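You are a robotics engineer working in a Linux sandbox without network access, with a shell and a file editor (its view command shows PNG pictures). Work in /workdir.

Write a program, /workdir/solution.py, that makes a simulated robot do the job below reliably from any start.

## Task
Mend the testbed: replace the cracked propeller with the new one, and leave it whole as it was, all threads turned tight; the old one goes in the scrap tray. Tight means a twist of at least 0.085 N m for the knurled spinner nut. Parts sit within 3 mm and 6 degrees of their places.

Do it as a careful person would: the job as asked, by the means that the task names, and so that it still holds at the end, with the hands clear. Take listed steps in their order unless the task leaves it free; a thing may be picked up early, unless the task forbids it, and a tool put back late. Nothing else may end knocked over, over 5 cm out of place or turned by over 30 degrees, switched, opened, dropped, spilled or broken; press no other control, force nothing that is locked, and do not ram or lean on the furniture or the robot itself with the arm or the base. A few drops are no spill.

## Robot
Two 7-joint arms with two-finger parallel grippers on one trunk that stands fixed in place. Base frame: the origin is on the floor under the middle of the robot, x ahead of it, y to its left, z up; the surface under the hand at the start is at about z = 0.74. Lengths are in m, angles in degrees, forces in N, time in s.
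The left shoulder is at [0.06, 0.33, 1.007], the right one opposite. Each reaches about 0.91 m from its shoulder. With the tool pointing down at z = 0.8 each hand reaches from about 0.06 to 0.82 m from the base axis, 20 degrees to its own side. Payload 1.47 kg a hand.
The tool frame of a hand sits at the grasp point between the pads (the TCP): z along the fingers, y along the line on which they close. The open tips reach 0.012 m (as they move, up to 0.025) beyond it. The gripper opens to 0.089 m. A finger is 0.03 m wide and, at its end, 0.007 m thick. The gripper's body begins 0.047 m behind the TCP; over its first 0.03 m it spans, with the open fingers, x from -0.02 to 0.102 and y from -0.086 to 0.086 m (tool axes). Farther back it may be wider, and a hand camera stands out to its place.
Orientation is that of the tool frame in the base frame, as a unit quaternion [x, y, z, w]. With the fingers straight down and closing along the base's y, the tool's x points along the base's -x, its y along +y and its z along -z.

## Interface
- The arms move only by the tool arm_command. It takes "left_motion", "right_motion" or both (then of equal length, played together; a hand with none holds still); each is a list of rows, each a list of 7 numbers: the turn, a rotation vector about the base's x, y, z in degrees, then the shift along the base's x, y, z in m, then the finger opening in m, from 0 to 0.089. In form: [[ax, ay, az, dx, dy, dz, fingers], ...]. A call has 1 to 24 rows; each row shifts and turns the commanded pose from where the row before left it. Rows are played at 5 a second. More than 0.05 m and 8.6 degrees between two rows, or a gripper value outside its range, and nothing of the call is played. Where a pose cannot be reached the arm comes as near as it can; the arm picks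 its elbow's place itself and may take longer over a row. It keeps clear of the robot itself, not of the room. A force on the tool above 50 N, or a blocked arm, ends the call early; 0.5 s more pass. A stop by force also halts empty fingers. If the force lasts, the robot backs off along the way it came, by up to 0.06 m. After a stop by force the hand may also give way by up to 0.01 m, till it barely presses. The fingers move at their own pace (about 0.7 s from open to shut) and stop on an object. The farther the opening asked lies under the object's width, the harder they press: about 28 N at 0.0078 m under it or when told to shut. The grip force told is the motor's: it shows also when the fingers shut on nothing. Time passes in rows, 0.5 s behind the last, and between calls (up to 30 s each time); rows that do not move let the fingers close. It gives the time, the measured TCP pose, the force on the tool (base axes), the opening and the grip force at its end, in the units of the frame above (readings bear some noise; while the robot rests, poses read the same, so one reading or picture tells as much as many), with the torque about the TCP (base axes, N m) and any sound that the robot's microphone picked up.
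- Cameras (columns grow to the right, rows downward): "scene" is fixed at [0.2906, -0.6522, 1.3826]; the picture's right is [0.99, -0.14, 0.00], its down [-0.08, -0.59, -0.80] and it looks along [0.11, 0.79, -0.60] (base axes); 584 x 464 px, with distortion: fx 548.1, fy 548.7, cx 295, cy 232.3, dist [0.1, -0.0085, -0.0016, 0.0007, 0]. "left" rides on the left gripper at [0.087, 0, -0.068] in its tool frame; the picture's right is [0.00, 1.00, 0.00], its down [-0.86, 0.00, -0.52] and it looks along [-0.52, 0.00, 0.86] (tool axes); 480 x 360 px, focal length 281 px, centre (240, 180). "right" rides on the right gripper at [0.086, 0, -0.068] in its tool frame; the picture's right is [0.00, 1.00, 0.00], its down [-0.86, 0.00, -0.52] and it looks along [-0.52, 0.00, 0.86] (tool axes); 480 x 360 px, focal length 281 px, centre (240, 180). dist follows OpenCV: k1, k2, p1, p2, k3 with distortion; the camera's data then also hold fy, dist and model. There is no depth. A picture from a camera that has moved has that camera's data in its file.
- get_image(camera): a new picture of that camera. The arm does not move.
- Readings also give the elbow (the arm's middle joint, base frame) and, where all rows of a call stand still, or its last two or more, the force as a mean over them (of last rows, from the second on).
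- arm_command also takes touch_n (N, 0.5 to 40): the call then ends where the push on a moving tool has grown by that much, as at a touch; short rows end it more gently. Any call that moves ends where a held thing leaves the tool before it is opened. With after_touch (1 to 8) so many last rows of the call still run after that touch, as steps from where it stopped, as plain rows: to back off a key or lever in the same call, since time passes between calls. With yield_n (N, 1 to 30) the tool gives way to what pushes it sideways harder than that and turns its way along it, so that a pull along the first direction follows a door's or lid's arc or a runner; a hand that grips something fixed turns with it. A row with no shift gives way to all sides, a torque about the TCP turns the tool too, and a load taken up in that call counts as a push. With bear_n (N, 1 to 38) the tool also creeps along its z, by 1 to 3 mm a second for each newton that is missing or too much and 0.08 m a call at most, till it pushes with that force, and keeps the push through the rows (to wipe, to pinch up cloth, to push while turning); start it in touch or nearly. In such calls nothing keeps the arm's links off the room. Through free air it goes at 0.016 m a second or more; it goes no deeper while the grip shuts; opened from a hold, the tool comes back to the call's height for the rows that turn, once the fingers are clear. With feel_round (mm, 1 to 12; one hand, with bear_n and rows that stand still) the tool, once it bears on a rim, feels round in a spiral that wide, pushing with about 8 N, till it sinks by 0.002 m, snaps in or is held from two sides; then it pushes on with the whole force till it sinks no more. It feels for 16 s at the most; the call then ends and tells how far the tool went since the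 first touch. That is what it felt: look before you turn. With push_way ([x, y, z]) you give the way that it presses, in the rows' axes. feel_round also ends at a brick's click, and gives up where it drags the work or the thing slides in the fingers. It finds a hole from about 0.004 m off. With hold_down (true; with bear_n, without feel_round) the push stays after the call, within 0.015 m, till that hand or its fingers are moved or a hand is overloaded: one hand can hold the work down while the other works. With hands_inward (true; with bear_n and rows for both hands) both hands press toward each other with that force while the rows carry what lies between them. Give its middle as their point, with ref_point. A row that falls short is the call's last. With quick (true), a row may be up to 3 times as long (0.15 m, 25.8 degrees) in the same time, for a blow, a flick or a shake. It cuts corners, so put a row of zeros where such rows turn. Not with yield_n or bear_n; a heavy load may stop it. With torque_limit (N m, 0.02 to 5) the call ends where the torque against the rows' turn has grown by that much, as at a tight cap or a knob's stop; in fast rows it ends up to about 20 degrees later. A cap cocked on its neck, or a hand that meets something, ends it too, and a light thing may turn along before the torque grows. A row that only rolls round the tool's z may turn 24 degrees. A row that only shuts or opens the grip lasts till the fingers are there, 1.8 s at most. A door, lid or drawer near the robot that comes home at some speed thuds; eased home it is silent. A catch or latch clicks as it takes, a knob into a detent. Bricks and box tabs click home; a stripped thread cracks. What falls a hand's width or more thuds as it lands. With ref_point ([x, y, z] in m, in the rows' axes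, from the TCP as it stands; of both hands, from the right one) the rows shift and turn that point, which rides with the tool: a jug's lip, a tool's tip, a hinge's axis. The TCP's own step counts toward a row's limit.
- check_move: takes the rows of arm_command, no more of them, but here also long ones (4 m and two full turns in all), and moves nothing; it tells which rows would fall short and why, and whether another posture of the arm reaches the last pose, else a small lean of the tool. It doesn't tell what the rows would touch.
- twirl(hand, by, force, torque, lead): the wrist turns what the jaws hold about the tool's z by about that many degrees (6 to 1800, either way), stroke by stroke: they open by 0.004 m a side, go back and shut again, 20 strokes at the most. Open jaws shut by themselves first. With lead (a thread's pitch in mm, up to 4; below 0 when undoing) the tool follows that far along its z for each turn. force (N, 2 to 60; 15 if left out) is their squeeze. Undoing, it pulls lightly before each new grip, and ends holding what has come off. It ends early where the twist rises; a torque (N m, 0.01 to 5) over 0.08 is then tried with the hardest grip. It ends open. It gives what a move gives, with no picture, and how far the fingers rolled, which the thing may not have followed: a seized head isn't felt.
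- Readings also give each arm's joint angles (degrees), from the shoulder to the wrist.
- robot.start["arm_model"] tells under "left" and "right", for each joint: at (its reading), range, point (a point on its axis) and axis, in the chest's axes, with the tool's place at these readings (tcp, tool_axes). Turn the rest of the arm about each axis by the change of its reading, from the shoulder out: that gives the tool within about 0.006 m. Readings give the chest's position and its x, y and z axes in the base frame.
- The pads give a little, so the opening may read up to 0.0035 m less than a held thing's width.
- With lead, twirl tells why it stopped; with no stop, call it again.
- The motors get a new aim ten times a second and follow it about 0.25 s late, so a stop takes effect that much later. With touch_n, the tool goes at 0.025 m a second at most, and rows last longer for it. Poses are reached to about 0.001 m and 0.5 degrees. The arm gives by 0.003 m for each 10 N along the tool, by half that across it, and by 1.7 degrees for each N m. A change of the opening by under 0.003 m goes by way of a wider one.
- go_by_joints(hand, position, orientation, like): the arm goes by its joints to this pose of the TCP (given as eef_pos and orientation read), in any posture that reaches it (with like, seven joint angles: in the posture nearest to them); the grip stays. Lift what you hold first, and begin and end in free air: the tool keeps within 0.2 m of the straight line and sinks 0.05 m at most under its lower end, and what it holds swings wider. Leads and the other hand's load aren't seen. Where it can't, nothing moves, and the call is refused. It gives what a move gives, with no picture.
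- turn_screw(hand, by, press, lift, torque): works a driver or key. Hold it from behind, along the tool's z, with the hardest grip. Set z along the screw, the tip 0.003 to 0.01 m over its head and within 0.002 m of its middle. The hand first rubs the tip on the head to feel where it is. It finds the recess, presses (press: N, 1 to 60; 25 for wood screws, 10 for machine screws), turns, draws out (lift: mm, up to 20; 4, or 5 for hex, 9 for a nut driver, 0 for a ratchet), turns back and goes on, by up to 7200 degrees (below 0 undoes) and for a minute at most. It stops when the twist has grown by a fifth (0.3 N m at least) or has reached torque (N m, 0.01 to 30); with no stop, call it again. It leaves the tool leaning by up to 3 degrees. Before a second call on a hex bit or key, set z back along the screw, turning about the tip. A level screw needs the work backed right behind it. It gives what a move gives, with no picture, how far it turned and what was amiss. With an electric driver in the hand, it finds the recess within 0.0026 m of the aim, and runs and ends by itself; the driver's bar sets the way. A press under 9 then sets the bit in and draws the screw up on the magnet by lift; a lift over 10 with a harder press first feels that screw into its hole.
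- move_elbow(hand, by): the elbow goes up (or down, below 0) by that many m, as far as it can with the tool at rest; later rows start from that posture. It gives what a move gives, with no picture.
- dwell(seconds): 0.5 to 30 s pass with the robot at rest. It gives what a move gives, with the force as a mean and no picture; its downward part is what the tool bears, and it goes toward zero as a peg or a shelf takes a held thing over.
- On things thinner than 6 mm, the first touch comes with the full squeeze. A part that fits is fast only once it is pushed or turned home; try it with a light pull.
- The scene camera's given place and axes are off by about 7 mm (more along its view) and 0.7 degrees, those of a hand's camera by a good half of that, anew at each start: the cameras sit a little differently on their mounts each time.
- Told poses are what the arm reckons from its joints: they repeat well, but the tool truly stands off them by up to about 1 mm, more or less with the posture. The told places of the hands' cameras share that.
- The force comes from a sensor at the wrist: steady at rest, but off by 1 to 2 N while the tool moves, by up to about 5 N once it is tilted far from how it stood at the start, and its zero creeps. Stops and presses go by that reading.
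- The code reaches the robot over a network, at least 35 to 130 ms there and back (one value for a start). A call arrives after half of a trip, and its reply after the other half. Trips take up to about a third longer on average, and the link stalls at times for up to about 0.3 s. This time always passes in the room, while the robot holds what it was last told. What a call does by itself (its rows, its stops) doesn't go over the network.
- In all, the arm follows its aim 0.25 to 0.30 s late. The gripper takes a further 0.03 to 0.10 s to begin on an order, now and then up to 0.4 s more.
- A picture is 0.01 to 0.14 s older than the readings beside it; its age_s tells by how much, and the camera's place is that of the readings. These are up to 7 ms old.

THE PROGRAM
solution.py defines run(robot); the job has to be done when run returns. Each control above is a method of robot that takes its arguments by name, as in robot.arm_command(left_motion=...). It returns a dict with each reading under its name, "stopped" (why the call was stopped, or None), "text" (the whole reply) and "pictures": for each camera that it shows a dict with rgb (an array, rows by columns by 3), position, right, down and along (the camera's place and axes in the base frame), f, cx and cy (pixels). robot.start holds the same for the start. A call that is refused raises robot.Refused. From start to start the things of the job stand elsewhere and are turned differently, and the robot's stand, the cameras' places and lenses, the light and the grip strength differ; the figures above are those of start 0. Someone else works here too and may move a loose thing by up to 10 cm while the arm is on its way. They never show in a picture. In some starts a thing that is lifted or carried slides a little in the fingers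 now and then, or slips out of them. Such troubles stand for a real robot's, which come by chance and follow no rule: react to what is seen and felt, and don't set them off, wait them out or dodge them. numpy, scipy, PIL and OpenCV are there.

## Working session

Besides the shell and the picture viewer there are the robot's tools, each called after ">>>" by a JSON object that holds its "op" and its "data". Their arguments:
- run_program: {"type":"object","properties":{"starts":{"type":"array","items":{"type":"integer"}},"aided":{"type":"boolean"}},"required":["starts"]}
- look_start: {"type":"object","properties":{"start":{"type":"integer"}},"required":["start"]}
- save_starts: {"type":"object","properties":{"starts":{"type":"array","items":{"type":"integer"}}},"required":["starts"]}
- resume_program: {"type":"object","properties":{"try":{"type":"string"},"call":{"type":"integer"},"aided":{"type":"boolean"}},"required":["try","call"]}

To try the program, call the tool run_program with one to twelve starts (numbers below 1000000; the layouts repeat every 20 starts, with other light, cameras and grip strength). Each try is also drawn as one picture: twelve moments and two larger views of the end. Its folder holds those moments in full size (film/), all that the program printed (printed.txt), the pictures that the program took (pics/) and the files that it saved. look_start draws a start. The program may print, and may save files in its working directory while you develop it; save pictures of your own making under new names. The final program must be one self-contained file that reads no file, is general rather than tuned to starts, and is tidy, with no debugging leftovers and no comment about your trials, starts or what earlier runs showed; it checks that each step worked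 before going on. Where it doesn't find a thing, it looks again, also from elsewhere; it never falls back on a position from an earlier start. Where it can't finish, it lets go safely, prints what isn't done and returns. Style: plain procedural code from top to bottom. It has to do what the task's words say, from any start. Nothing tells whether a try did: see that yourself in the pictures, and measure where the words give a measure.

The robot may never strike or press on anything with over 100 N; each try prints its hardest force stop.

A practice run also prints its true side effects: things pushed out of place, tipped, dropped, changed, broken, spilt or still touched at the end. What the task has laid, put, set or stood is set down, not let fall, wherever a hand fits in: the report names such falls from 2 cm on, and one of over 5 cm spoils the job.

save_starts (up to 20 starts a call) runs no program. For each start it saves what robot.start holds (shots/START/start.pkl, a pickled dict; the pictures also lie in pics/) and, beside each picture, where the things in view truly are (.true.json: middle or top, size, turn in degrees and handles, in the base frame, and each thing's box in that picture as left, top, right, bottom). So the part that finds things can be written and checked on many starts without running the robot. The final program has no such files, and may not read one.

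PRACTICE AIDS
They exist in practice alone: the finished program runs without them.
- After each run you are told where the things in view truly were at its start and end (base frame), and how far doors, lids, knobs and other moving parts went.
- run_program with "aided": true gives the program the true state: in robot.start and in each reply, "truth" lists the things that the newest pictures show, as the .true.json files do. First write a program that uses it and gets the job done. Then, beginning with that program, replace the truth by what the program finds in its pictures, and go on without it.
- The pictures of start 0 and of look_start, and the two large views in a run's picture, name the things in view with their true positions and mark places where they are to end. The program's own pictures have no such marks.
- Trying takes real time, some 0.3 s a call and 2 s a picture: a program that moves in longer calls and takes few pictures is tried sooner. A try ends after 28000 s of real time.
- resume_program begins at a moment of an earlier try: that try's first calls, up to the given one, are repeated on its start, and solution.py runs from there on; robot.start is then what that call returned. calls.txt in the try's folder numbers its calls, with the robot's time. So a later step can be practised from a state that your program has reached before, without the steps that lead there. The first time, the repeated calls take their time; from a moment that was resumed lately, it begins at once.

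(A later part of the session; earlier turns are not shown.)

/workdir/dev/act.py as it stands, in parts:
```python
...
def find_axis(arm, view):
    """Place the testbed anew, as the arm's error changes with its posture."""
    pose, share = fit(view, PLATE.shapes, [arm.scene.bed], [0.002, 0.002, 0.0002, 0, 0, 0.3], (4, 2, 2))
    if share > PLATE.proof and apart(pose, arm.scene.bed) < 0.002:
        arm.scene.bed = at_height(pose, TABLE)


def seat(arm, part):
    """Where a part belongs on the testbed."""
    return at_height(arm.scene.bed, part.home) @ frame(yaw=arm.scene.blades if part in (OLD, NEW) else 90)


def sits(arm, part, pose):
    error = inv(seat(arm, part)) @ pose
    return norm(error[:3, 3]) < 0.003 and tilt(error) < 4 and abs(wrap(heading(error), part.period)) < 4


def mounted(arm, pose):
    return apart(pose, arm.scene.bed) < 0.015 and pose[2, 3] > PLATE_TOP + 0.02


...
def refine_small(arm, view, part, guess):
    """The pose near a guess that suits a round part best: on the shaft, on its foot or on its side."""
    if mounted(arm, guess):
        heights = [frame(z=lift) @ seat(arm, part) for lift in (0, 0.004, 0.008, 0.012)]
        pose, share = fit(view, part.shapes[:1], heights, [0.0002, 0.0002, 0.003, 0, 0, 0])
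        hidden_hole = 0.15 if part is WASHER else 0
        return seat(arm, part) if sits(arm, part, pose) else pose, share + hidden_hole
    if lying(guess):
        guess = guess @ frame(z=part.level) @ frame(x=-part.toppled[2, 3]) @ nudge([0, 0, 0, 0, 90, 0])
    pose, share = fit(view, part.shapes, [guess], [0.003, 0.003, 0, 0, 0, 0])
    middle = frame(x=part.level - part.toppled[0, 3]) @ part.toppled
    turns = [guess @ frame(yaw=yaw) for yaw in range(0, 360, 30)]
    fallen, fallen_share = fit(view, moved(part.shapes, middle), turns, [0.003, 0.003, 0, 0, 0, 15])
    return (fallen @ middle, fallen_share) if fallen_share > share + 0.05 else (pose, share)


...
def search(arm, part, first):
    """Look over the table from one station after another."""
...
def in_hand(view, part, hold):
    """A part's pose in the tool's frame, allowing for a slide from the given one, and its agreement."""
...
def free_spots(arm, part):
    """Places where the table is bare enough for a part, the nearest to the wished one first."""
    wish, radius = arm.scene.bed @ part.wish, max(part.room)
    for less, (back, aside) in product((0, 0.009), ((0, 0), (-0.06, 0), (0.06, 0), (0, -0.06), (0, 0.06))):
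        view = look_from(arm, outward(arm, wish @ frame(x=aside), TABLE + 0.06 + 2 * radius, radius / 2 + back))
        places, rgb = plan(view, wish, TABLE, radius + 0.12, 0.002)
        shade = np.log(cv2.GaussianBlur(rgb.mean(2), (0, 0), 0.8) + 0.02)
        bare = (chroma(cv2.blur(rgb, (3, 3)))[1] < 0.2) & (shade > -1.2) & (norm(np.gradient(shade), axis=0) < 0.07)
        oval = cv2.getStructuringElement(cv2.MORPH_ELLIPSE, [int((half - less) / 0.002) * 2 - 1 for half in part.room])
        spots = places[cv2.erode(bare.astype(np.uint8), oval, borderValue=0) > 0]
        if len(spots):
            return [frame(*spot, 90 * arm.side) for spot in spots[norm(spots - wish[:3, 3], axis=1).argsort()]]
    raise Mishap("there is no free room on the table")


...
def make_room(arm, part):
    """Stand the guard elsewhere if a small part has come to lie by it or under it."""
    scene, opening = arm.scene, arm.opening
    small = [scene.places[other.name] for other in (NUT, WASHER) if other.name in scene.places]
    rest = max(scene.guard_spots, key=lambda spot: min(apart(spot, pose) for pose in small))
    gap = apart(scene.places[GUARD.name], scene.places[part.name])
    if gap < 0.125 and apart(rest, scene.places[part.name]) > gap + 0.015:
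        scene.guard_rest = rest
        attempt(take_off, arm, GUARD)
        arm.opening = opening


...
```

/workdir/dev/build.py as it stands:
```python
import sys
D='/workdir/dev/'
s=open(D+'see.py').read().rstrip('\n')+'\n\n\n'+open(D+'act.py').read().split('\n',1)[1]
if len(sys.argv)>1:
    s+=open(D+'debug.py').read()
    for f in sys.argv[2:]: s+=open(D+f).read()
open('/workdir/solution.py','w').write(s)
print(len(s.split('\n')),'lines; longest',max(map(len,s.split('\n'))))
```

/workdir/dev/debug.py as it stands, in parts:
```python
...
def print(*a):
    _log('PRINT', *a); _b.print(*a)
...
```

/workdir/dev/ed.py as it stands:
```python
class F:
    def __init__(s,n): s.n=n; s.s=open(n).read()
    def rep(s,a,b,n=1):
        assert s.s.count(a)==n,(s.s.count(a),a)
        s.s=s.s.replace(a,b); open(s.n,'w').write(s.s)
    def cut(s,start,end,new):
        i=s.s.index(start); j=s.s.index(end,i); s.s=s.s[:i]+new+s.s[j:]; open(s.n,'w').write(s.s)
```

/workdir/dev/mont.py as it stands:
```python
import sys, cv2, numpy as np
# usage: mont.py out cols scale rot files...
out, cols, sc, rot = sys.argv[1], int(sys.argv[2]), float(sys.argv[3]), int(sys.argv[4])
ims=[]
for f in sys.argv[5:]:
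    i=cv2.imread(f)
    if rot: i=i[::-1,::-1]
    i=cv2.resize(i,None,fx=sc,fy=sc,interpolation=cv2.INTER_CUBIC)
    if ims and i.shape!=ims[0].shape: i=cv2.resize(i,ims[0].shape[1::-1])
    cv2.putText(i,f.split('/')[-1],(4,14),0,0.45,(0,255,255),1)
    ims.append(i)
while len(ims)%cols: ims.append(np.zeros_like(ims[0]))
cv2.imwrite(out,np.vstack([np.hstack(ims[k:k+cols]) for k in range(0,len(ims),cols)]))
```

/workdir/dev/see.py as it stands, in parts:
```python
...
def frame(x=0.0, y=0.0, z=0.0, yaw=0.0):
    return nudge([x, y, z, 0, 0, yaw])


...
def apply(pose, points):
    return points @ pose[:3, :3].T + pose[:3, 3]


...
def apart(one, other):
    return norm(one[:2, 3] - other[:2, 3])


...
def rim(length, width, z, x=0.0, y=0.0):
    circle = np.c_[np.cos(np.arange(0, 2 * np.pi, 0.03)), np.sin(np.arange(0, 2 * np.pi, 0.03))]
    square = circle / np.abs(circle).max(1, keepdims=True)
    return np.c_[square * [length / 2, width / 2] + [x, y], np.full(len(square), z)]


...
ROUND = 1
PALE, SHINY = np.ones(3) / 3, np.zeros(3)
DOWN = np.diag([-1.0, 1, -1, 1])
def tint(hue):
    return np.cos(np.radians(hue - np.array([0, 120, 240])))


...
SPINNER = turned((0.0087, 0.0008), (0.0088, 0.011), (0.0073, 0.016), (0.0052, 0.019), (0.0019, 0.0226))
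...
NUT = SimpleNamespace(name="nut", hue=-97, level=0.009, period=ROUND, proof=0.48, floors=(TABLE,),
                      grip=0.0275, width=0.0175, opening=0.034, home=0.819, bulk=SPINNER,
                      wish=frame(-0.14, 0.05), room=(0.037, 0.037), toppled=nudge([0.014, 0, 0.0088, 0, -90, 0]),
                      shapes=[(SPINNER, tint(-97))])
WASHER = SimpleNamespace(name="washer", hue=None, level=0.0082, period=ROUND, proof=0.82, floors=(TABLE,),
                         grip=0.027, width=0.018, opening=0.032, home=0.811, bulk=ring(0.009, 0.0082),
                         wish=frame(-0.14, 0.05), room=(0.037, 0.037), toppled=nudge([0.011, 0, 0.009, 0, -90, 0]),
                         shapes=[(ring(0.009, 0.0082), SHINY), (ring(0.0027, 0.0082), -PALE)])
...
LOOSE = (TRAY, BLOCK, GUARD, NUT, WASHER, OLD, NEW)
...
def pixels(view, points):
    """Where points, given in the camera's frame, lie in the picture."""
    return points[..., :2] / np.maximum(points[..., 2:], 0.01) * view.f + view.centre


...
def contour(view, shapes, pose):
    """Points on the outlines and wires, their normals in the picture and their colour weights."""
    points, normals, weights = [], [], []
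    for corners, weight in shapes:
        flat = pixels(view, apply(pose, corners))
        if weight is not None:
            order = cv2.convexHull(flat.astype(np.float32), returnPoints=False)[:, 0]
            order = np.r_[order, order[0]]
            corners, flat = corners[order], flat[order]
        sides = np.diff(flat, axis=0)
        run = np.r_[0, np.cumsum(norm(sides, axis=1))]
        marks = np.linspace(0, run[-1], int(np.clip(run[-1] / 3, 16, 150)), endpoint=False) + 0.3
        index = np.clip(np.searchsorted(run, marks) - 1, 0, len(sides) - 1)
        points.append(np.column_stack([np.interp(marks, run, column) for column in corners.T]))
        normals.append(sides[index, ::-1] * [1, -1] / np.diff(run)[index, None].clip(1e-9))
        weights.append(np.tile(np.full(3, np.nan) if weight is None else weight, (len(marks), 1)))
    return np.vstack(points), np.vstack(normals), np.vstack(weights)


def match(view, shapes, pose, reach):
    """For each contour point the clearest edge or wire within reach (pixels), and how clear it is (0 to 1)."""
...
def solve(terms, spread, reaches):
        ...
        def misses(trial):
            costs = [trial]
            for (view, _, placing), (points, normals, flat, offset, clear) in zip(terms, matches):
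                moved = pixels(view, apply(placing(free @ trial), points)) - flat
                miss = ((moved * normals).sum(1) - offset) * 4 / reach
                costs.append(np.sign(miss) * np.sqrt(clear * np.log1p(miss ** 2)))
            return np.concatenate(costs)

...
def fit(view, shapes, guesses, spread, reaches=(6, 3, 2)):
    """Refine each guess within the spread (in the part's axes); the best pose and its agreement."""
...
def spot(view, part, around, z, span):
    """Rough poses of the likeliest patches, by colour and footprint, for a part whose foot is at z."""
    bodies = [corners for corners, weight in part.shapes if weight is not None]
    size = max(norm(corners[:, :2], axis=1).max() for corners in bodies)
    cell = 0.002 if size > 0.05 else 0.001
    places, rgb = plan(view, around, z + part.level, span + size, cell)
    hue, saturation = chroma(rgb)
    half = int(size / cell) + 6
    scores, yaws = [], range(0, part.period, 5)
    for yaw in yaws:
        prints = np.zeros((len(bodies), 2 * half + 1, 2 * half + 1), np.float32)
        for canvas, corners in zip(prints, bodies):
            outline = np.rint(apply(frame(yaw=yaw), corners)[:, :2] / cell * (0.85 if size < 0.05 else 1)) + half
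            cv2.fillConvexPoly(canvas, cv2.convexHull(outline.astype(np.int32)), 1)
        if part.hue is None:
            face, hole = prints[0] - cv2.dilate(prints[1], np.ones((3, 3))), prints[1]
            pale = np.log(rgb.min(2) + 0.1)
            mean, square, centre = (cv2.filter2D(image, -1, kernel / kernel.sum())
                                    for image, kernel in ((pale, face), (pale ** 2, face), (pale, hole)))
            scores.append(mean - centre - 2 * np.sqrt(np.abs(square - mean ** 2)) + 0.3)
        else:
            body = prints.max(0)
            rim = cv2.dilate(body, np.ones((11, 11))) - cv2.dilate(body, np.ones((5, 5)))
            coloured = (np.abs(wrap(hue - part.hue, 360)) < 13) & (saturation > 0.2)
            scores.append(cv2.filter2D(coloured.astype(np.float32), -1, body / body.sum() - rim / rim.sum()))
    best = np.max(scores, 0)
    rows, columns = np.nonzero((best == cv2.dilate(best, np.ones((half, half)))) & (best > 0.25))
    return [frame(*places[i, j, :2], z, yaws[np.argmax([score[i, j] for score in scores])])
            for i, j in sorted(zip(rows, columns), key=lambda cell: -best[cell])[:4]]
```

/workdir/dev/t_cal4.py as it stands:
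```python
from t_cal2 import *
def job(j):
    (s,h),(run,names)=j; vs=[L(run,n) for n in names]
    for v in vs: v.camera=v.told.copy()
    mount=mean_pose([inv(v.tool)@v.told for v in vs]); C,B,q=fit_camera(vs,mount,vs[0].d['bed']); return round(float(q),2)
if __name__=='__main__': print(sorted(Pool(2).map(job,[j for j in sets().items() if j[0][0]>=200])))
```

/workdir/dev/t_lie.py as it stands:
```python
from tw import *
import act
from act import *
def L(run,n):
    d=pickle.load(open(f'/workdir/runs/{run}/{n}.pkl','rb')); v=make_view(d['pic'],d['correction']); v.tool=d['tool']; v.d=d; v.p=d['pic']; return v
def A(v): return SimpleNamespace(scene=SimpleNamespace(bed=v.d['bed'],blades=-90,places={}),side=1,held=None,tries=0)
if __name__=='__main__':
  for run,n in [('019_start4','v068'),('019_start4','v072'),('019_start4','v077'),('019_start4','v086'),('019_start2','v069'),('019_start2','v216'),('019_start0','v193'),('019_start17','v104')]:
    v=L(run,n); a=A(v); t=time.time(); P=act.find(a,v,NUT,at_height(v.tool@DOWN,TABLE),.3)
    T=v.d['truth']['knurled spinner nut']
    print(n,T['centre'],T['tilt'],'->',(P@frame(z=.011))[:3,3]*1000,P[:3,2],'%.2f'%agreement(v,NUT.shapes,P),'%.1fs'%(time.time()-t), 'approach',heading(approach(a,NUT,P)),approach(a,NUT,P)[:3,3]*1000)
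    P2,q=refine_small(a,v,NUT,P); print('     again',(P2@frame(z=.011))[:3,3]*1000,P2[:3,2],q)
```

```bash
cd /workdir/dev; cat > t_margin.py <<'E'
from t_lie import *
import re,sys,collections
from multiprocessing import Pool
P={p.name:p for p in LOOSE}
def one(f):
    run=f.split('/')[-2]; out=[]
    for l in open(f):
        m=re.search(r'find (v\d+) (.*?) \((\S+) (\S+) (\S+) y(\S+) t(\S+)\).* q (\S+)',l)
        if m and float(m[7])<5:
            part=P[m[2]]; pose=frame(*map(float,m.group(3,4,5,6))); v=L(run,m[1]); a=A(v); q=float(m[8])
            if part.period==ROUND: q=refine_small(a,v,part,pose)[1]
            out.append(('find '+part.name+(' mounted' if mounted(a,pose) else ''),part.proof,q,run[9:]+m[1]))
        m=re.search(r'hand (v\d+) (.*?) d .* q (\S+)',l)
        if m and P[m[2]].period!=ROUND: out.append(('hand '+m[2],P[m[2]].proof,float(m[3]),run[9:]+m[1]))
        m=re.search(r'find (v\d+) (.*?) None',l)
        if m: out.append(('none '+m[2],0,0,run[9:]+m[1]))
    return out
if __name__=='__main__':
    R=collections.defaultdict(list)
    for o in Pool(2).map(one,sorted(f for g in sys.argv[1:] for f in glob.glob('/workdir/runs/'+g+'/out.txt'))):
        for k,p,q,n in o: R[k,p].append((round(float(q),2),n))
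    for k in sorted(R): a=sorted(R[k]); print(k,len(a),'median',a[len(a)//2][0],a[:4])
E
OMP_NUM_THREADS=1 python3 t_margin.py '036_*' '043_*'
```

```text
('find cracked propeller', 0.38) 22 median 0.8 [(0.48, '139v016'), (0.74, '101v148'), (0.76, '108v148'), (0.77, '254v148')]
('find cracked propeller mounted', 0.38) 41 median 0.81 [(0.47, '101v016'), (0.47, '115v016'), (0.47, '117v016'), (0.48, '106v017')]
('find guard', 0.3) 44 median 0.63 [(0.51, '261v265'), (0.57, '139v358'), (0.59, '117v041'), (0.59, '125v041')]
('find guard mounted', 0.3) 45 median 0.66 [(0.34, '296v035'), (0.6, '296v039'), (0.61, '139v380'), (0.62, '117v023')]
('find new propeller', 0.38) 63 median 0.88 [(0.69, '101v114'), (0.69, '101v158'), (0.76, '254v114'), (0.77, '254v158')]
('find new propeller mounted', 0.38) 46 median 0.8 [(0.64, '212v253'), (0.65, '115v256'), (0.65, '233v246'), (0.66, '115v408')]
('find nut', 0.48) 46 median 0.85 [(0.7, '108v071'), (0.73, '108v212'), (0.77, '254v212'), (0.78, '125v210')]
('find nut mounted', 0.48) 66 median 0.69 [(0.5, '211v050'), (0.53, '115v261'), (0.54, '115v046'), (0.56, '115v241')]
('find scrap tray', 0.4) 84 median 0.83 [(0.68, '122v118'), (0.73, '254v118'), (0.74, '212v126'), (0.75, '108v118')]
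('find washer', 0.82) 46 median 0.97 [(0.94, '115v185'), (0.95, '125v095'), (0.95, '125v185'), (0.95, '139v118')]
('find washer mounted', 0.82) 44 median 1.02 [(0.91, '233v206'), (0.92, '115v368'), (0.93, '115v205'), (0.94, '133v076')]
('hand cracked propeller', 0.38) 42 median 0.71 [(0.64, '115v141'), (0.64, '211v146'), (0.64, '275v141'), (0.65, '108v141')]
('hand guard', 0.3) 129 median 0.52 [(0.43, '275v031'), (0.45, '212v031'), (0.46, '211v031'), (0.47, '125v034')]
('hand new propeller', 0.38) 66 median 0.73 [(0.56, '101v162'), (0.66, '211v167'), (0.67, '211v173'), (0.67, '211v177')]
('none new propeller', 0) 2 median 0.0 [(0.0, '115v245'), (0.0, '115v249')]
('none nut', 0) 2 median 0.0 [(0.0, '211v046'), (0.0, '212v046')]
```

```bash
cd /workdir; for s in 211 212; do grep -v "arm_command" runs/043_start$s/out.txt | sed -n '/grasp left nut/,+9p' | head -10 | cut -c1-170; done; R=runs/043_start; python3 dev/mont.py m.png 2 1.6 0 ${R}211/v046.png ${R}212/v046.png ${R}211/v050.png ${R}115/v046.png
```

```text
  60.9 #43 grasp left nut
  66.6    axis v046 (0.5130 0.0500 0.7400 y-0.1 t0.0) q 0.55
  66.6    find v046 nut None q 0.00 0.5s
  66.6 #46 search left nut 
  70.9    find v050 nut (0.5130 0.0500 0.8190 y89.9 t0.0) err [0. 0. 0.] y-0.1 q 0.45 0.7s
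  79.6    hand v055 nut d [ 0.   0.  -1.3] [ 0. -0. -0.] q 0.26 (0.5133 0.0495 0.8199 y90.0 t0.0) err [ 0.3 -0.5  0.9] y0.0
 154.3    #57 twirl [0.5136, 0.0493, 0.8482] w 0.0279 F [-0.1, 0.1, -0.4] ['fingers rolled: -1030.0', 'strokes: 7'] [73, 27, -46, 111, 25, 51, 175]
 225.9    #59 twirl [0.5123, 0.0502, 0.85] w 0.026 F [-0.1, 0.1, -0.3] ['fingers rolled: -900.0', 'strokes: 6'] [73, 27, -46, 111, 25, 52, 175]
 257.1    #61 twirl [0.5131, 0.0491, 0.8561] w 0.0168 F [0.0, 0.2, -0.2] ['fingers rolled: -360.0', 'strokes: 3', 'stopped: it has come off its thread and is still held']
 259.0 #62 free_spots left nut
  58.3 #43 grasp left nut
  64.2    axis v046 (0.5130 0.0507 0.7400 y-0.1 t0.0) q 0.54
  64.2    find v046 nut None q 0.00 0.5s
  64.2 #46 search left nut 
  68.2    find v050 nut (0.5130 0.0507 0.8190 y89.9 t0.0) err [-0.   0.7  0. ] y-0.1 q 0.64 0.6s
  76.5    hand v055 nut d [-0.   0.  -0.1] [ 0. -0.  0.] q 0.33 (0.5127 0.0505 0.8187 y89.9 t0.2) err [-0.2  0.5 -0.3] y-0.1
 150.3    #57 twirl [0.513, 0.0502, 0.8492] w 0.028 F [0.0, -0.3, -0.5] ['fingers rolled: -1030.0', 'strokes: 7'] [74, 28, -47, 111, 25, 52, 174]
 222.5    #59 twirl [0.5128, 0.0499, 0.8501] w 0.026 F [-0.1, -0.1, -0.1] ['fingers rolled: -900.0', 'strokes: 6'] [74, 28, -47, 111, 25, 52, 175]
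 253.2    #61 twirl [0.5129, 0.0504, 0.8585] w 0.0168 F [0.1, -0.3, -0.2] ['fingers rolled: -360.0', 'strokes: 3', 'stopped: it has come off its thread and is still held'
 255.0 #62 free_spots left nut
```

View /workdir/m.png

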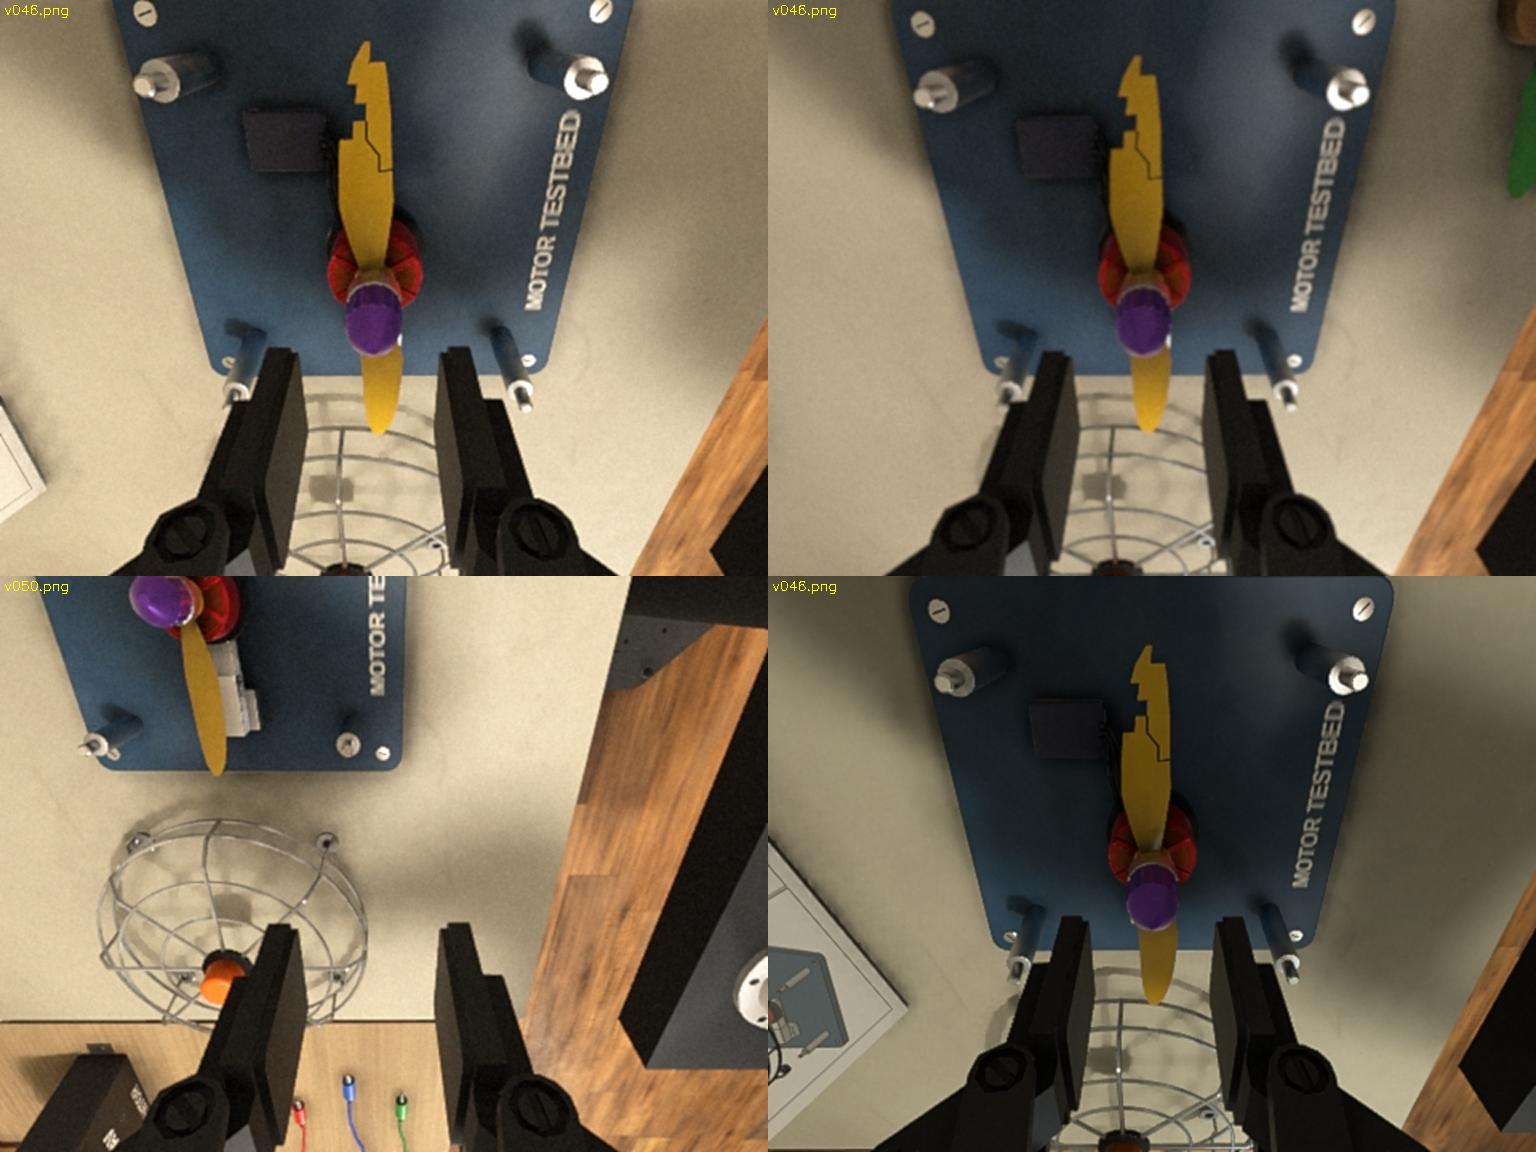

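```bash
cd /workdir/dev; cat > t_nut.py <<'E'
from t_lie import *
ims=[]
for run,n in [('043_start211','v046'),('043_start212','v046'),('043_start115','v046'),('043_start104','v046')]:
    v=L(run,n); a=A(v); find_axis(a,v); S=seat(a,NUT)
    heights = [frame(z=lift) @ S for lift in (0, 0.004, 0.008, 0.012)]
    for sp in (0.0002,0.0005,0.001):
        pose,q=fit(v,NUT.shapes,heights,[sp,sp,0.003,0,0,0]); print(run,sp,'%.2f'%q,(inv(S)@pose)[:3,3]*1000)
    pose,q=fit(v,NUT.shapes,heights,[.0002,.0002,0.003,0,0,0])
    pts,nn,flat,off,clear=match(v,NUT.shapes,inv(v.camera)@pose,3); print('   clear',clear.mean(),'off',np.abs(off).mean())
    c=flat.mean(0).astype(int); img=cv2.resize((np.clip(v.rgb*200,0,255)).astype(np.uint8)[c[1]-40:c[1]+40,c[0]-40:c[0]+40,::-1],None,fx=6,fy=6,interpolation=cv2.INTER_CUBIC)
    for p,m,o,k in zip(flat,nn,off,clear):
        cv2.circle(img,tuple(np.rint((p-c+40.5)*6).astype(int)),2,(0,255,255),-1); cv2.circle(img,tuple(np.rint((p+m*o-c+40.5)*6).astype(int)),int(1+3*k),(0,255,0),1)
    ims.append(img)
cv2.imwrite('/workdir/m.png',np.hstack(ims))
E
python3 t_nut.py
```

```text
043_start211 0.0002 0.48 [-0.1   0.13  0.9 ]
043_start211 0.0005 0.52 [-0.7   0.21  1.67]
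043_start211 0.001 0.55 [-2.36  0.23  3.6 ]
   clear 0.7365526602479163 off 0.9915961610102361
043_start212 0.0002 0.48 [-0.12  0.01  0.35]
043_start212 0.0005 0.50 [-0.69  0.01  1.03]
043_start212 0.001 0.52 [-1.73  0.12  2.25]
   clear 0.6987608414329389 off 0.9616430351184011
043_start115 0.0002 0.62 [-0.11  0.16  1.15]
043_start115 0.0005 0.63 [-0.7   0.2   2.23]
043_start115 0.001 0.71 [-2.63  0.25  5.61]
   clear 0.8501898102570643 off 0.7791341358404464
043_start104 0.0002 0.75 [-0.17 -0.1   0.78]
043_start104 0.0005 0.80 [-1.07 -0.11  1.86]
043_start104 0.001 0.85 [-2.48 -0.05  3.59]
   clear 0.9589172956946145 off 0.6651425323727965
```

View /workdir/m.png

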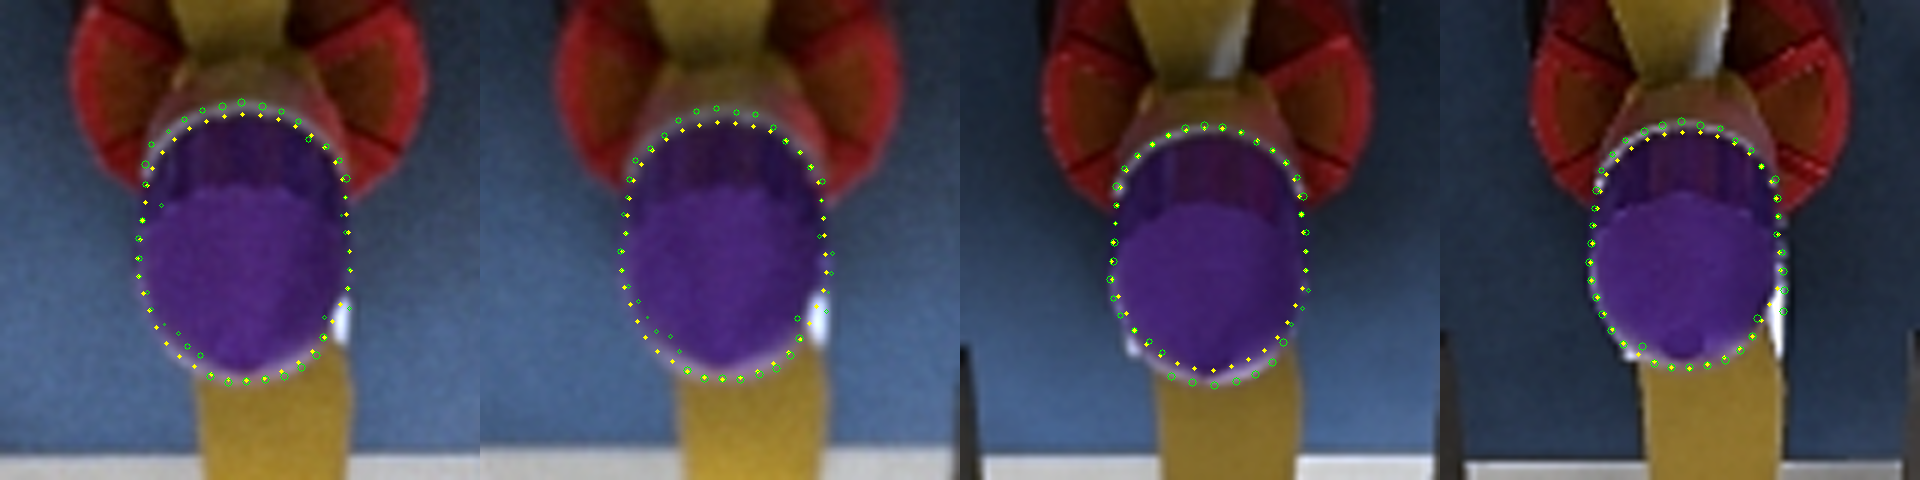

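```bash
cd /workdir/dev; cat > t_nut2.py <<'E'
from t_lie import *
import re,collections
from multiprocessing import Pool
W={'-97':tint(-97),'-80':tint(-80),'-70':tint(-70),'-80-P/3':tint(-80)-PALE/3,'-70-P/3':tint(-70)-PALE/3,'-80-P':tint(-80)-PALE}
def one(f):
    run=f.split('/')[-2]; out=[]
    for l in open(f):
        m=re.search(r'find (v\d+) (nut|washer) (None|\((\S+) (\S+) (\S+) y(\S+) t(\S+)\))',l)
        if not m: continue
        v=L(run,m[1]); a=A(v); T=v.d['truth'].get('knurled spinner nut')
        if apart(v.tool,a.scene.bed)<0.03: find_axis(a,v)
        if m[3]=='None':
            if m[2]!='nut' or apart(v.tool,a.scene.bed)>0.03: continue
            pose=seat(a,NUT)
        else: pose=frame(*map(float,m.group(4,5,6,7)))
        if m[3]!='None' and float(m[8])>5: continue
        on=mounted(a,pose)
        if m[2]=='washer':
            if not on: continue
            pose=seat(a,NUT); kind='absent'
        else: kind='shaft' if on else 'table'
        for k,w in W.items():
            NUT.shapes=[(SPINNER,w)]; p,q=refine_small(a,v,NUT,pose)
            e=(p[:2,3]-pose[:2,3])*1000
            out.append((kind,k,q,run[9:]+m[1],norm(e)))
    return out
if __name__=='__main__':
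    R=collections.defaultdict(list)
    for o in Pool(2).map(one,sorted(f for g in ('036_*','043_*','034_*','028_*') for f in glob.glob('/workdir/runs/'+g+'/out.txt'))):
        for kind,k,q,n,e in o: R[kind,k].append((round(float(q),2),n,round(e,1)))
    for k in sorted(R): a=sorted(R[k]); print(k,len(a),'median',a[len(a)//2][0],[x[:2] for x in (a[-3:] if k[0]=='absent' else a[:3])],'shift %.2f'%np.mean([x[2] for x in a]))
E
OMP_NUM_THREADS=1 python3 t_nut2.py
```

```text
('absent', '-70') 63 median 0.04 [(0.08, '261v076'), (0.08, '261v207'), (0.15, '254v207')] shift 0.01
('absent', '-70-P/3') 63 median 0.04 [(0.07, '13v360'), (0.07, '261v207'), (0.11, '115v293')] shift 0.02
('absent', '-80') 63 median 0.08 [(0.14, '261v207'), (0.16, '101v205'), (0.16, '125v205')] shift 0.00
('absent', '-80-P') 63 median 0.13 [(0.23, '101v076'), (0.23, '223v080'), (0.25, '101v205')] shift 0.04
('absent', '-80-P/3') 63 median 0.03 [(0.07, '13v360'), (0.07, '254v076'), (0.12, '115v293')] shift 0.02
('absent', '-97') 63 median 0.25 [(0.37, '11v108'), (0.38, '125v076'), (0.39, '125v205')] shift 0.00
('shaft', '-70') 99 median 0.68 [(0.49, '115v261'), (0.5, '115v241'), (0.51, '212v046')] shift 0.03
('shaft', '-70-P/3') 99 median 0.77 [(0.43, '211v050'), (0.53, '7v293'), (0.57, '212v050')] shift 0.08
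('shaft', '-80') 99 median 0.7 [(0.48, '115v261'), (0.49, '115v241'), (0.5, '211v046')] shift 0.03
('shaft', '-80-P') 99 median 0.74 [(0.45, '211v050'), (0.45, '212v050'), (0.51, '7v293')] shift 0.08
('shaft', '-80-P/3') 99 median 0.81 [(0.46, '211v050'), (0.55, '7v293'), (0.61, '16v233')] shift 0.07
('shaft', '-97') 99 median 0.69 [(0.48, '211v046'), (0.48, '212v046'), (0.5, '211v050')] shift 0.02
('table', '-70') 67 median 0.82 [(0.67, '108v071'), (0.67, '7v272'), (0.69, '108v212')] shift 0.06
('table', '-70-P/3') 67 median 0.92 [(0.74, '7v272'), (0.76, '16v210'), (0.77, '7v071')] shift 0.38
('table', '-80') 67 median 0.84 [(0.7, '108v071'), (0.72, '108v212'), (0.72, '16v210')] shift 0.04
('table', '-80-P') 67 median 0.93 [(0.79, '16v210'), (0.8, '7v272'), (0.82, '16v071')] shift 0.51
('table', '-80-P/3') 67 median 0.94 [(0.78, '7v272'), (0.79, '16v210'), (0.8, '7v071')] shift 0.35
('table', '-97') 67 median 0.85 [(0.7, '108v071'), (0.73, '108v212'), (0.73, '16v210')] shift 0.03
```

```bash
cd /workdir/dev; grep -B7 -A3 "has slid" ../runs/043_start211/out.txt | cut -c1-170; cat > t_nut3.py <<'E'
from t_lie import *
import re
W={'-97':tint(-97),'-80':tint(-80)}
D={k:[] for k in W}
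for f in sorted(f for g in ('036_*','043_*','028_*') for f in glob.glob('/workdir/runs/'+g+'/out.txt')):
    run=f.split('/')[-2]; mark={}; hold=None
    for l in open(f):
        m=re.search(r'hand (v\d+) nut d',l)
        if not m: continue
        v=L(run,m[1]); T=v.d['truth'].get('knurled spinner nut')
        H=v.d['hold'] if v.d['held']=='nut' else DOWN@frame(z=-NUT.grip)
        for k,w in W.items():
            NUT.shapes=[(SPINNER,w)]; p,q=in_hand(v,NUT,H)
            if v.d['held']!='nut': mark[k]=p[2,3]
            else: D[k].append((round((p[2,3]-mark[k])*1000,1),run[9:]+m[1]))
for k in D: a=sorted(D[k]); print(k,len(a),np.std([x[0] for x in a]),a[:4],a[-4:])
E
python3 t_nut3.py
```

```text
 499.7 #210 screw_on left
 499.7 #210 insert left nut
 499.7 #210 grasp left nut
 509.4    find v215 nut (0.3722 0.1001 0.7400 y89.9 t0.0) err [0.2 0.1 0. ] y-0.1 q 0.84 0.1s
 514.1    hand v219 nut d [-0.   0.  -0.3] [-0.  0. -0.] q 0.56 (0.3723 0.1001 0.7399 y89.9 t0.1) err [ 0.3  0.1 -0.1] y-0.1
 523.6    axis v225 (0.5130 0.0500 0.7400 y-0.1 t0.0) q 0.53
 523.6    hand v225 nut d [-0.  -0.   5.6] [ 0. -0. -0.] q 0.24 (0.5122 0.0492 0.8370 y89.9 t0.1) err [0.2 0.2 1. ] y-0.1 TRUE t6
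 523.6 PRINT Mishap: the nut has slid in the fingers
 523.6 #225 recover left
 529.8 #227 free_spots left nut
 535.6    -> [-141.   49.] 820 [-179.   -17.1] [-139.   69.]
-97 55 0.830564877976986 [(np.float64(-0.4), '125v224'), (np.float64(-0.4), '16v224'), (np.float64(-0.4), '211v254'), (np.float64(-0.4), '233v225')] [(np.float64(0.3), '122v221'), (np.float64(0.3), '275v221'), (np.float64(0.6), '18v230'), (np.float64(5.9), '211v225')]
-80 55 0.830202603968672 [(np.float64(-0.4), '11v266'), (np.float64(-0.4), '125v220'), (np.float64(-0.4), '125v224'), (np.float64(-0.4), '16v224')] [(np.float64(0.2), '275v221'), (np.float64(0.4), '106v221'), (np.float64(0.5), '18v230'), (np.float64(5.9), '211v225')]
```

```bash
cd /workdir/dev; cat t_reg.py | head -40; OMP_NUM_THREADS=1 timeout 250 python3 t_reg.py NUT 3 '02[45]_*' > /tmp/before.txt 2>&1; tail -12 /tmp/before.txt | cut -c1-200; python3 - <<'E'
from ed import F
s=F('see.py'); s.rep("shapes=[(SPINNER, tint(-97))])","shapes=[(SPINNER, tint(-80))])")
a=F('act.py')
a.rep('''    """The pose near a guess that suits a round part best: on the shaft, on its foot or on its side."""''','''    """The pose near a guess that suits a round part best: on the shaft, on its foot or on its side.
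    On the shaft, which fixes its place, less agreement will do."""''')
a.rep('''        hidden_hole = 0.15 if part is WASHER else 0
        return seat(arm, part) if sits(arm, part, pose) else pose, share + hidden_hole
''','''        return seat(arm, part) if sits(arm, part, pose) else pose, share + 0.15
''')
E
OMP_NUM_THREADS=1 timeout 250 python3 t_reg.py NUT 3 '02[45]_*' > /tmp/after.txt 2>&1; echo; tail -12 /tmp/after.txt | cut -c1-200
```

```text
# regression of find() on logged views: python3 t_reg.py PART glob...
from t_lie import *
import glob, sys, re, random
from multiprocessing import Pool
P={p.name:p for p in LOOSE}; HALF={'guard': 0.041, 'nut': 0.011, 'washer': 0.004, 'scrap tray': 0.011}
def job(a):
    run,n,name,old=a; part=P[name]; v=L(run,n); ar=A(v); T=v.d['truth'].get(NAME.get(name,name)); t=time.time()
    if T is None: return None
    r=act.find(ar,v,part,at_height(v.tool@DOWN,TABLE),0.3)
    if r is None: return run,n,name,None,old,T['tilt'],time.time()-t
    e=((r@frame(z=HALF.get(name,.0045)))[:3,3]-T['centre'])*1000
    return run,n,name,(e,tilt(r),wrap(heading(r)-T['yaw'],part.period),agreement(v,part.shapes,r)),old,T['tilt'],time.time()-t
if __name__=='__main__':
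    name=sys.argv[1]; N=int(sys.argv[2]); jobs=[]
    for g in sys.argv[3:]:
        for d in sorted(glob.glob('../runs/'+g)):
            for l in open(d+'/out.txt'):
                m=re.search(r'find (v\d+) '+name+r' (None|\()',l)
                if m: jobs.append((d.split('/')[-1],m[1],name,m[2]!='None'))
    random.seed(1); jobs=sorted(random.sample(jobs,min(N,len(jobs)))); E=[]; lost=gained=none=0; ts=[]
    with Pool(2) as p:
        for r in p.imap(job,jobs):
            if r is None: continue
            run,n,_,f,old,tt,t=r; ts.append(t)
            if f is None:
                none+=1
                if old: lost+=1; print('lost',run,n,tt)
                continue
            gained+=not old
            if norm(f[0])>4.5 or abs(f[2])>3 or min(abs(f[1]-tt),abs(180-f[1]-tt))>4: print('off',run,n,f[0].round(),'t%.0f/%d y%.1f q%.2f'%(f[1],tt,f[2],f[3]),old)
            else: E.append(np.r_[f[0],f[1]-tt%180,f[2],f[3]])
    E=np.array(E); print(name,len(jobs),'good',len(E),'none',none,'lost',lost,'gained',gained,'mean',E.mean(0),'sd',E.std(0),'min q %.2f'%E[:,5].min(),'time %.1f max %.1f'%(np.mean(ts),max(ts)))
  ret = ret.dtype.type(ret / rcount)
numpy/_core/_methods.py:222: RuntimeWarning: Degrees of freedom <= 0 for slice
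  ret = _var(a, axis=axis, dtype=dtype, out=out, ddof=ddof,
numpy/_core/_methods.py:180: RuntimeWarning: invalid value encountered in divide
  arrmean = um.true_divide(arrmean, div, out=arrmean,
numpy/_core/_methods.py:214: RuntimeWarning: invalid value encountered in scalar divide
  ret = ret.dtype.type(ret / rcount)
Traceback (most recent call last):
  File "/workdir/dev/t_reg.py", line 32, in <module>
    E=np.array(E); print(name,len(jobs),'good',len(E),'none',none,'lost',lost,'gained',gained,'mean',E.mean(0),'sd',E.std(0),'min q %.2f'%E[:,5].min(),'time %.1f max %.1f'%(np.mean(ts),max(ts)))
                                                                                                                                          ~^^^^^
IndexError: too many indices for array: array is 1-dimensional, but 2 were indexed

  ret = ret.dtype.type(ret / rcount)
numpy/_core/_methods.py:222: RuntimeWarning: Degrees of freedom <= 0 for slice
  ret = _var(a, axis=axis, dtype=dtype, out=out, ddof=ddof,
numpy/_core/_methods.py:180: RuntimeWarning: invalid value encountered in divide
  arrmean = um.true_divide(arrmean, div, out=arrmean,
numpy/_core/_methods.py:214: RuntimeWarning: invalid value encountered in scalar divide
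  ret = ret.dtype.type(ret / rcount)
Traceback (most recent call last):
  File "/workdir/dev/t_reg.py", line 32, in <module>
    E=np.array(E); print(name,len(jobs),'good',len(E),'none',none,'lost',lost,'gained',gained,'mean',E.mean(0),'sd',E.std(0),'min q %.2f'%E[:,5].min(),'time %.1f max %.1f'%(np.mean(ts),max(ts)))
                                                                                                                                          ~^^^^^
IndexError: too many indices for array: array is 1-dimensional, but 2 were indexed
```

```bash
cd /workdir/dev; echo AFTER; OMP_NUM_THREADS=1 timeout 280 python3 t_reg.py nut 450 '02[45]_*' '043_*' 2>&1 | tail -22 | cut -c1-200; sed -i 's/SPINNER, tint(-80)/SPINNER, tint(-97)/' see.py; echo BEFORE; OMP_NUM_THREADS=1 timeout 280 python3 t_reg.py nut 450 '02[45]_*' '043_*' 2>&1 | tail -22 | cut -c1-200; sed -i 's/SPINNER, tint(-97)/SPINNER, tint(-80)/' see.py; grep -n "SPINNER, tint" see.py
```

```text
AFTER
off 024_start12 v340 [ -1.   6. -12.] t90/0 y0.1 q0.54 True
off 024_start13 v403 [-4. -3. -0.] t90/89 y0.2 q0.50 True
off 024_start6 v073 [  8.   5. -12.] t90/0 y0.2 q0.52 True
off 024_start7 v175 [-0. -0.  2.] t0/89 y0.0 q0.77 True
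off 025_start11 v073 [  6.   6. -12.] t90/0 y-0.2 q0.62 True
off 025_start17 v276 [-1.  3.  2.] t0/89 y0.1 q0.52 True
off 025_start8 v089 [  8.  -0. -12.] t90/0 y0.1 q0.57 True
off 025_start8 v190 [  8.   3. -12.] t90/0 y-0.4 q0.61 True
off 025_start8 v232 [  9.   3. -12.] t90/0 y-0.0 q0.61 True
nut 390 good 301 none 80 lost 0 gained 3 mean [-0.05  0.33  0.04  0.14 -0.    0.77] sd [0.66 0.64 0.37 0.28 0.17 0.14] min q 0.33 time 0.4 max 1.2
BEFORE
off 024_start12 v340 [ -1.   5. -12.] t90/0 y0.1 q0.55 True
off 024_start13 v403 [-4. -3. -0.] t90/89 y0.2 q0.49 True
off 024_start6 v073 [  8.   5. -12.] t90/0 y0.2 q0.52 True
off 024_start7 v175 [-0. -0.  2.] t0/89 y0.0 q0.77 True
off 025_start11 v073 [  6.   6. -12.] t90/0 y-0.2 q0.61 True
off 025_start17 v276 [-1.  2.  2.] t0/89 y0.1 q0.54 True
off 025_start8 v089 [  8.  -0. -12.] t90/0 y0.1 q0.57 True
off 025_start8 v190 [  8.   3. -12.] t90/0 y-0.4 q0.60 True
off 025_start8 v232 [  9.   3. -12.] t90/0 y-0.0 q0.62 True
nut 390 good 300 none 81 lost 0 gained 2 mean [-0.06  0.35  0.04  0.14 -0.    0.77] sd [0.67 0.67 0.34 0.28 0.17 0.12] min q 0.45 time 0.4 max 1.1
155:                      shapes=[(SPINNER, tint(-80))])
```

```bash
cd /workdir/dev; python3 build.py; cp act.py act_v6.py; cp see.py see_v6.py; cd ..; python3 - <<'E'
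import ast,re,collections,builtins
src=open('solution.py').read(); t=ast.parse(src)
loads=collections.Counter(n.id for n in ast.walk(t) if isinstance(n,ast.Name) and isinstance(n.ctx,ast.Load))
top=[]
for n in t.body:
    if isinstance(n,(ast.FunctionDef,ast.ClassDef)): top.append(n.name)
    elif isinstance(n,ast.Assign): top+=[x.id for tt in n.targets for x in ast.walk(tt) if isinstance(x,ast.Name)]
    elif isinstance(n,(ast.Import,ast.ImportFrom)): top+=[a.asname or a.name for a in n.names]
print('unused top:',[x for x in top if not loads[x]], 'dups',[k for k,c in collections.Counter(top).items() if c>1])
for f in ast.walk(t):
    if isinstance(f,ast.FunctionDef):
        st={n.id for n in ast.walk(f) if isinstance(n,ast.Name) and isinstance(n.ctx,ast.Store)}|{a.arg for a in ast.walk(f) if isinstance(a,ast.arg)}
        ld={n.id for n in ast.walk(f) if isinstance(n,ast.Name) and isinstance(n.ctx,ast.Load)}
        if st-ld-{'_'}: print('unused local',f.name,st-ld)
        if st&set(top): print('shadow',f.name,st&set(top))
attrs=collections.Counter(n.attr for n in ast.walk(t) if isinstance(n,ast.Attribute) and isinstance(n.ctx,ast.Load))
print('unused fields',{k.arg for n in ast.walk(t) if isinstance(n,ast.Call) and getattr(n.func,'id','')=='SimpleNamespace' for k in n.keywords if not attrs[k.arg]})
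print([ (i+1,l) for i,l in enumerate(src.split('\n')) if re.search(r'open\(|pickle|truth|debug|start \d|imwrite|TODO',l)])
E
sed -n '/^def fit_camera/,/^def seat/p;/^def run/,$p' solution.py
```

```text
1079 lines; longest 119
unused top: [] dups []
shadow contour {'run'}
shadow solve {'moved'}
shadow spot {'rim'}
shadow free_spots {'spot'}
shadow make_room {'spot'}
shadow misses {'moved'}
unused fields set()
[]
def fit_camera(views, mount, bed):
    """The camera's error and the testbed's pose that suit the plate and the open fingers, and their agreement.
    The dark fingers are sought in the brightest of the views, pixel by pixel."""
    def plate(view):
        return view, PLATE.shapes, lambda step: inv(view.told @ rough @ nudge(step)) @ bed @ frame(*step[6:])

    first, steps = views[0], (-0.007, 0, 0.007)
    hand = SimpleNamespace(rgb=np.max([view.rgb for view in views], 0), camera=mount, f=first.f, centre=first.centre)
    shifts = [frame(*shift) for shift in product(steps, repeat=3)]
    rough = inv(mount) @ inv(fit(hand, FINGERS, shifts, [0.005] * 3 + [0] * 3, (12, 6, 3))[0]) @ mount
    first.camera = first.told @ rough
    bed, _ = fit(first, PLATE.shapes, [bed @ frame(*shift) for shift in product(steps, repeat=2)],
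                 [0.01, 0.01, 0, 0, 0, 3])
    fingers = hand, FINGERS, lambda step: inv(mount @ rough @ nudge(step))
    step = solve([fingers] * len(views) + [plate(view) for view in views],
                 [0.003] * 3 + [0.4] * 3 + [0.005, 0.005, 0.0002, 2], (6, 4, 3, 2, 2))
    correction, bed = rough @ nudge(step), bed @ frame(*step[6:])
    first.camera, hand.camera = first.told @ correction, mount @ correction
    return correction, bed, min(agreement(first, PLATE.shapes, bed), agreement(hand, FINGERS, np.eye(4)))


def calibrate(arm):
    """Find how the hand's camera truly sits, from three pictures of the testbed."""
    arm.opening, bed = WIDEST, arm.scene.bed
    for turn in (0, 25, -25):
        views = [look_from(arm, outward(arm, bed @ frame(x=aside), z, back) @ frame(yaw=turn))
                 for aside, back, z in ((-0.03, 0.04, 1.0), (0.04, 0.03, 0.965), (0.005, 0.025, 0.94))]
        mount = mean_pose([inv(view.tool) @ view.told for view in views])
        correction, pose, share = fit_camera(views, mount, bed)
        if share > 0.4:
            arm.mount, arm.correction, arm.scene.bed = mount, correction, at_height(pose, TABLE)
            return
    raise Mishap(f"the {arm.name} camera could not be calibrated")


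def find_axis(arm, view):
    """Place the testbed anew, as the arm's error changes with its posture."""
    pose, share = fit(view, PLATE.shapes, [arm.scene.bed], [0.002, 0.002, 0.0002, 0, 0, 0.3], (4, 2, 2))
    if share > PLATE.proof and apart(pose, arm.scene.bed) < 0.002:
        arm.scene.bed = at_height(pose, TABLE)


def seat(arm, part):
def run(robot):
    scene = SimpleNamespace(bed=None, blades=-90, places={}, guard_rest=None, guard_spots=[])
    left, right = make_arm(robot, scene, "left", 1), make_arm(robot, scene, "right", -1)
    to_do = ["take off guard, nut and washer", "lay the cracked propeller in the tray",
             "fit the new propeller, the washer and the nut", "fit the guard"]
    try:
        attempt(withdraw, right)
        scene.bed = attempt(find_testbed, left)
        attempt(calibrate, left)
        scene.places = {part.name: seat(left, part) for part in (GUARD, NUT, WASHER, OLD)}
        scene.guard_spots = attempt(free_spots, left, GUARD)
        scene.guard_rest = scene.guard_spots[0]
        attempt(take_off, left, GUARD)
        scene.blades = attempt(find_blades, left)
        attempt(take_off, left, NUT)
        attempt(take_off, left, WASHER)
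        attempt(withdraw, left)
        to_do.pop(0)

        attempt(calibrate, right)
        scene.places[BLOCK.name] = attempt(locate, right, NEW)
        attempt(locate, right, TRAY)
        attempt(scrap, right)
        to_do.pop(0)

        for tries in range(3):
            if tries:
                attempt(take_off, left, NUT)
                attempt(take_off, left, WASHER)
                attempt(withdraw, left)
            attempt(put_on, right, NEW)
            attempt(withdraw, right)
            attempt(put_on, left, WASHER)
            attempt(screw_on, left)
            if sits(left, NEW, attempt(locate, left, NEW)):
                break
        else:
            raise Defeat("the new propeller does not stay in line")
        to_do.pop(0)

        attempt(put_on, left, GUARD)
        to_do = ["take the hand away"]
        attempt(withdraw, left)
        print("The testbed is mended.")
    except Defeat as defeat:
        print(f"Stopped: {defeat}. Not done: {'; '.join(to_do)}.")
        give_up(left)
        give_up(right)
```

```bash
cd /workdir/dev; python3 - <<'E'
from ed import F
s=F('see.py')
s.rep('''        run = np.r_[0, np.cumsum(norm(sides, axis=1))]
        marks = np.linspace(0, run[-1], int(np.clip(run[-1] / 3, 16, 150)), endpoint=False) + 0.3
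        index = np.clip(np.searchsorted(run, marks) - 1, 0, len(sides) - 1)
        points.append(np.column_stack([np.interp(marks, run, column) for column in corners.T]))
        normals.append(sides[index, ::-1] * [1, -1] / np.diff(run)[index, None].clip(1e-9))
''','''        arc = np.r_[0, np.cumsum(norm(sides, axis=1))]
        marks = np.linspace(0, arc[-1], int(np.clip(arc[-1] / 3, 16, 150)), endpoint=False) + 0.3
        index = np.clip(np.searchsorted(arc, marks) - 1, 0, len(sides) - 1)
        points.append(np.column_stack([np.interp(marks, arc, column) for column in corners.T]))
        normals.append(sides[index, ::-1] * [1, -1] / np.diff(arc)[index, None].clip(1e-9))
''')
s.rep('''                moved = pixels(view, apply(placing(free @ trial), points)) - flat
                miss = ((moved * normals)''','''                shift = pixels(view, apply(placing(free @ trial), points)) - flat
                miss = ((shift * normals)''')
s.rep("            rim = cv2.dilate(body","            border = cv2.dilate(body")
s.rep("body / body.sum() - rim / rim.sum()","body / body.sum() - border / border.sum()")
a=F('act.py')
a.rep("[frame(*spot, 90 * arm.side) for spot in spots[","[frame(*point, 90 * arm.side) for point in spots[")
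a.rep("key=lambda spot: min(apart(spot, pose) for pose in small))","key=lambda place: min(apart(place, pose) for pose in small))")
a.rep('''    scene = SimpleNamespace(bed=None, blades=-90,''','''    """Take the testbed apart, change the propeller and put it together again."""
    scene = SimpleNamespace(bed=None, blades=-90,''')
E
python3 build.py; cp act.py act_v6.py; cp see.py see_v6.py; cp ../solution.py final_v6.py; OMP_NUM_THREADS=1 python3 t_cal4.py; OMP_NUM_THREADS=1 python3 t_reg.py nut 40 '043_*' | tail -1; cd ..; python3 -c "import solution"; rm -rf __pycache__; md5sum solution.py
```

```text
1080 lines; longest 119
[0.51, 0.54, 0.55, 0.55, 0.55, 0.56, 0.56, 0.57, 0.58, 0.58, 0.59, 0.6, 0.6, 0.6, 0.6, 0.61, 0.61, 0.61, 0.61, 0.61, 0.61, 0.61, 0.62, 0.62]
nut 40 good 40 none 0 lost 0 gained 0 mean [0.1  0.52 0.26 0.09 0.05 0.73] sd [0.4  0.4  0.6  0.17 0.13 0.13] min q 0.36 time 0.6 max 1.1
4e1204f353644c6dc4af741405f31fc7  solution.py
```

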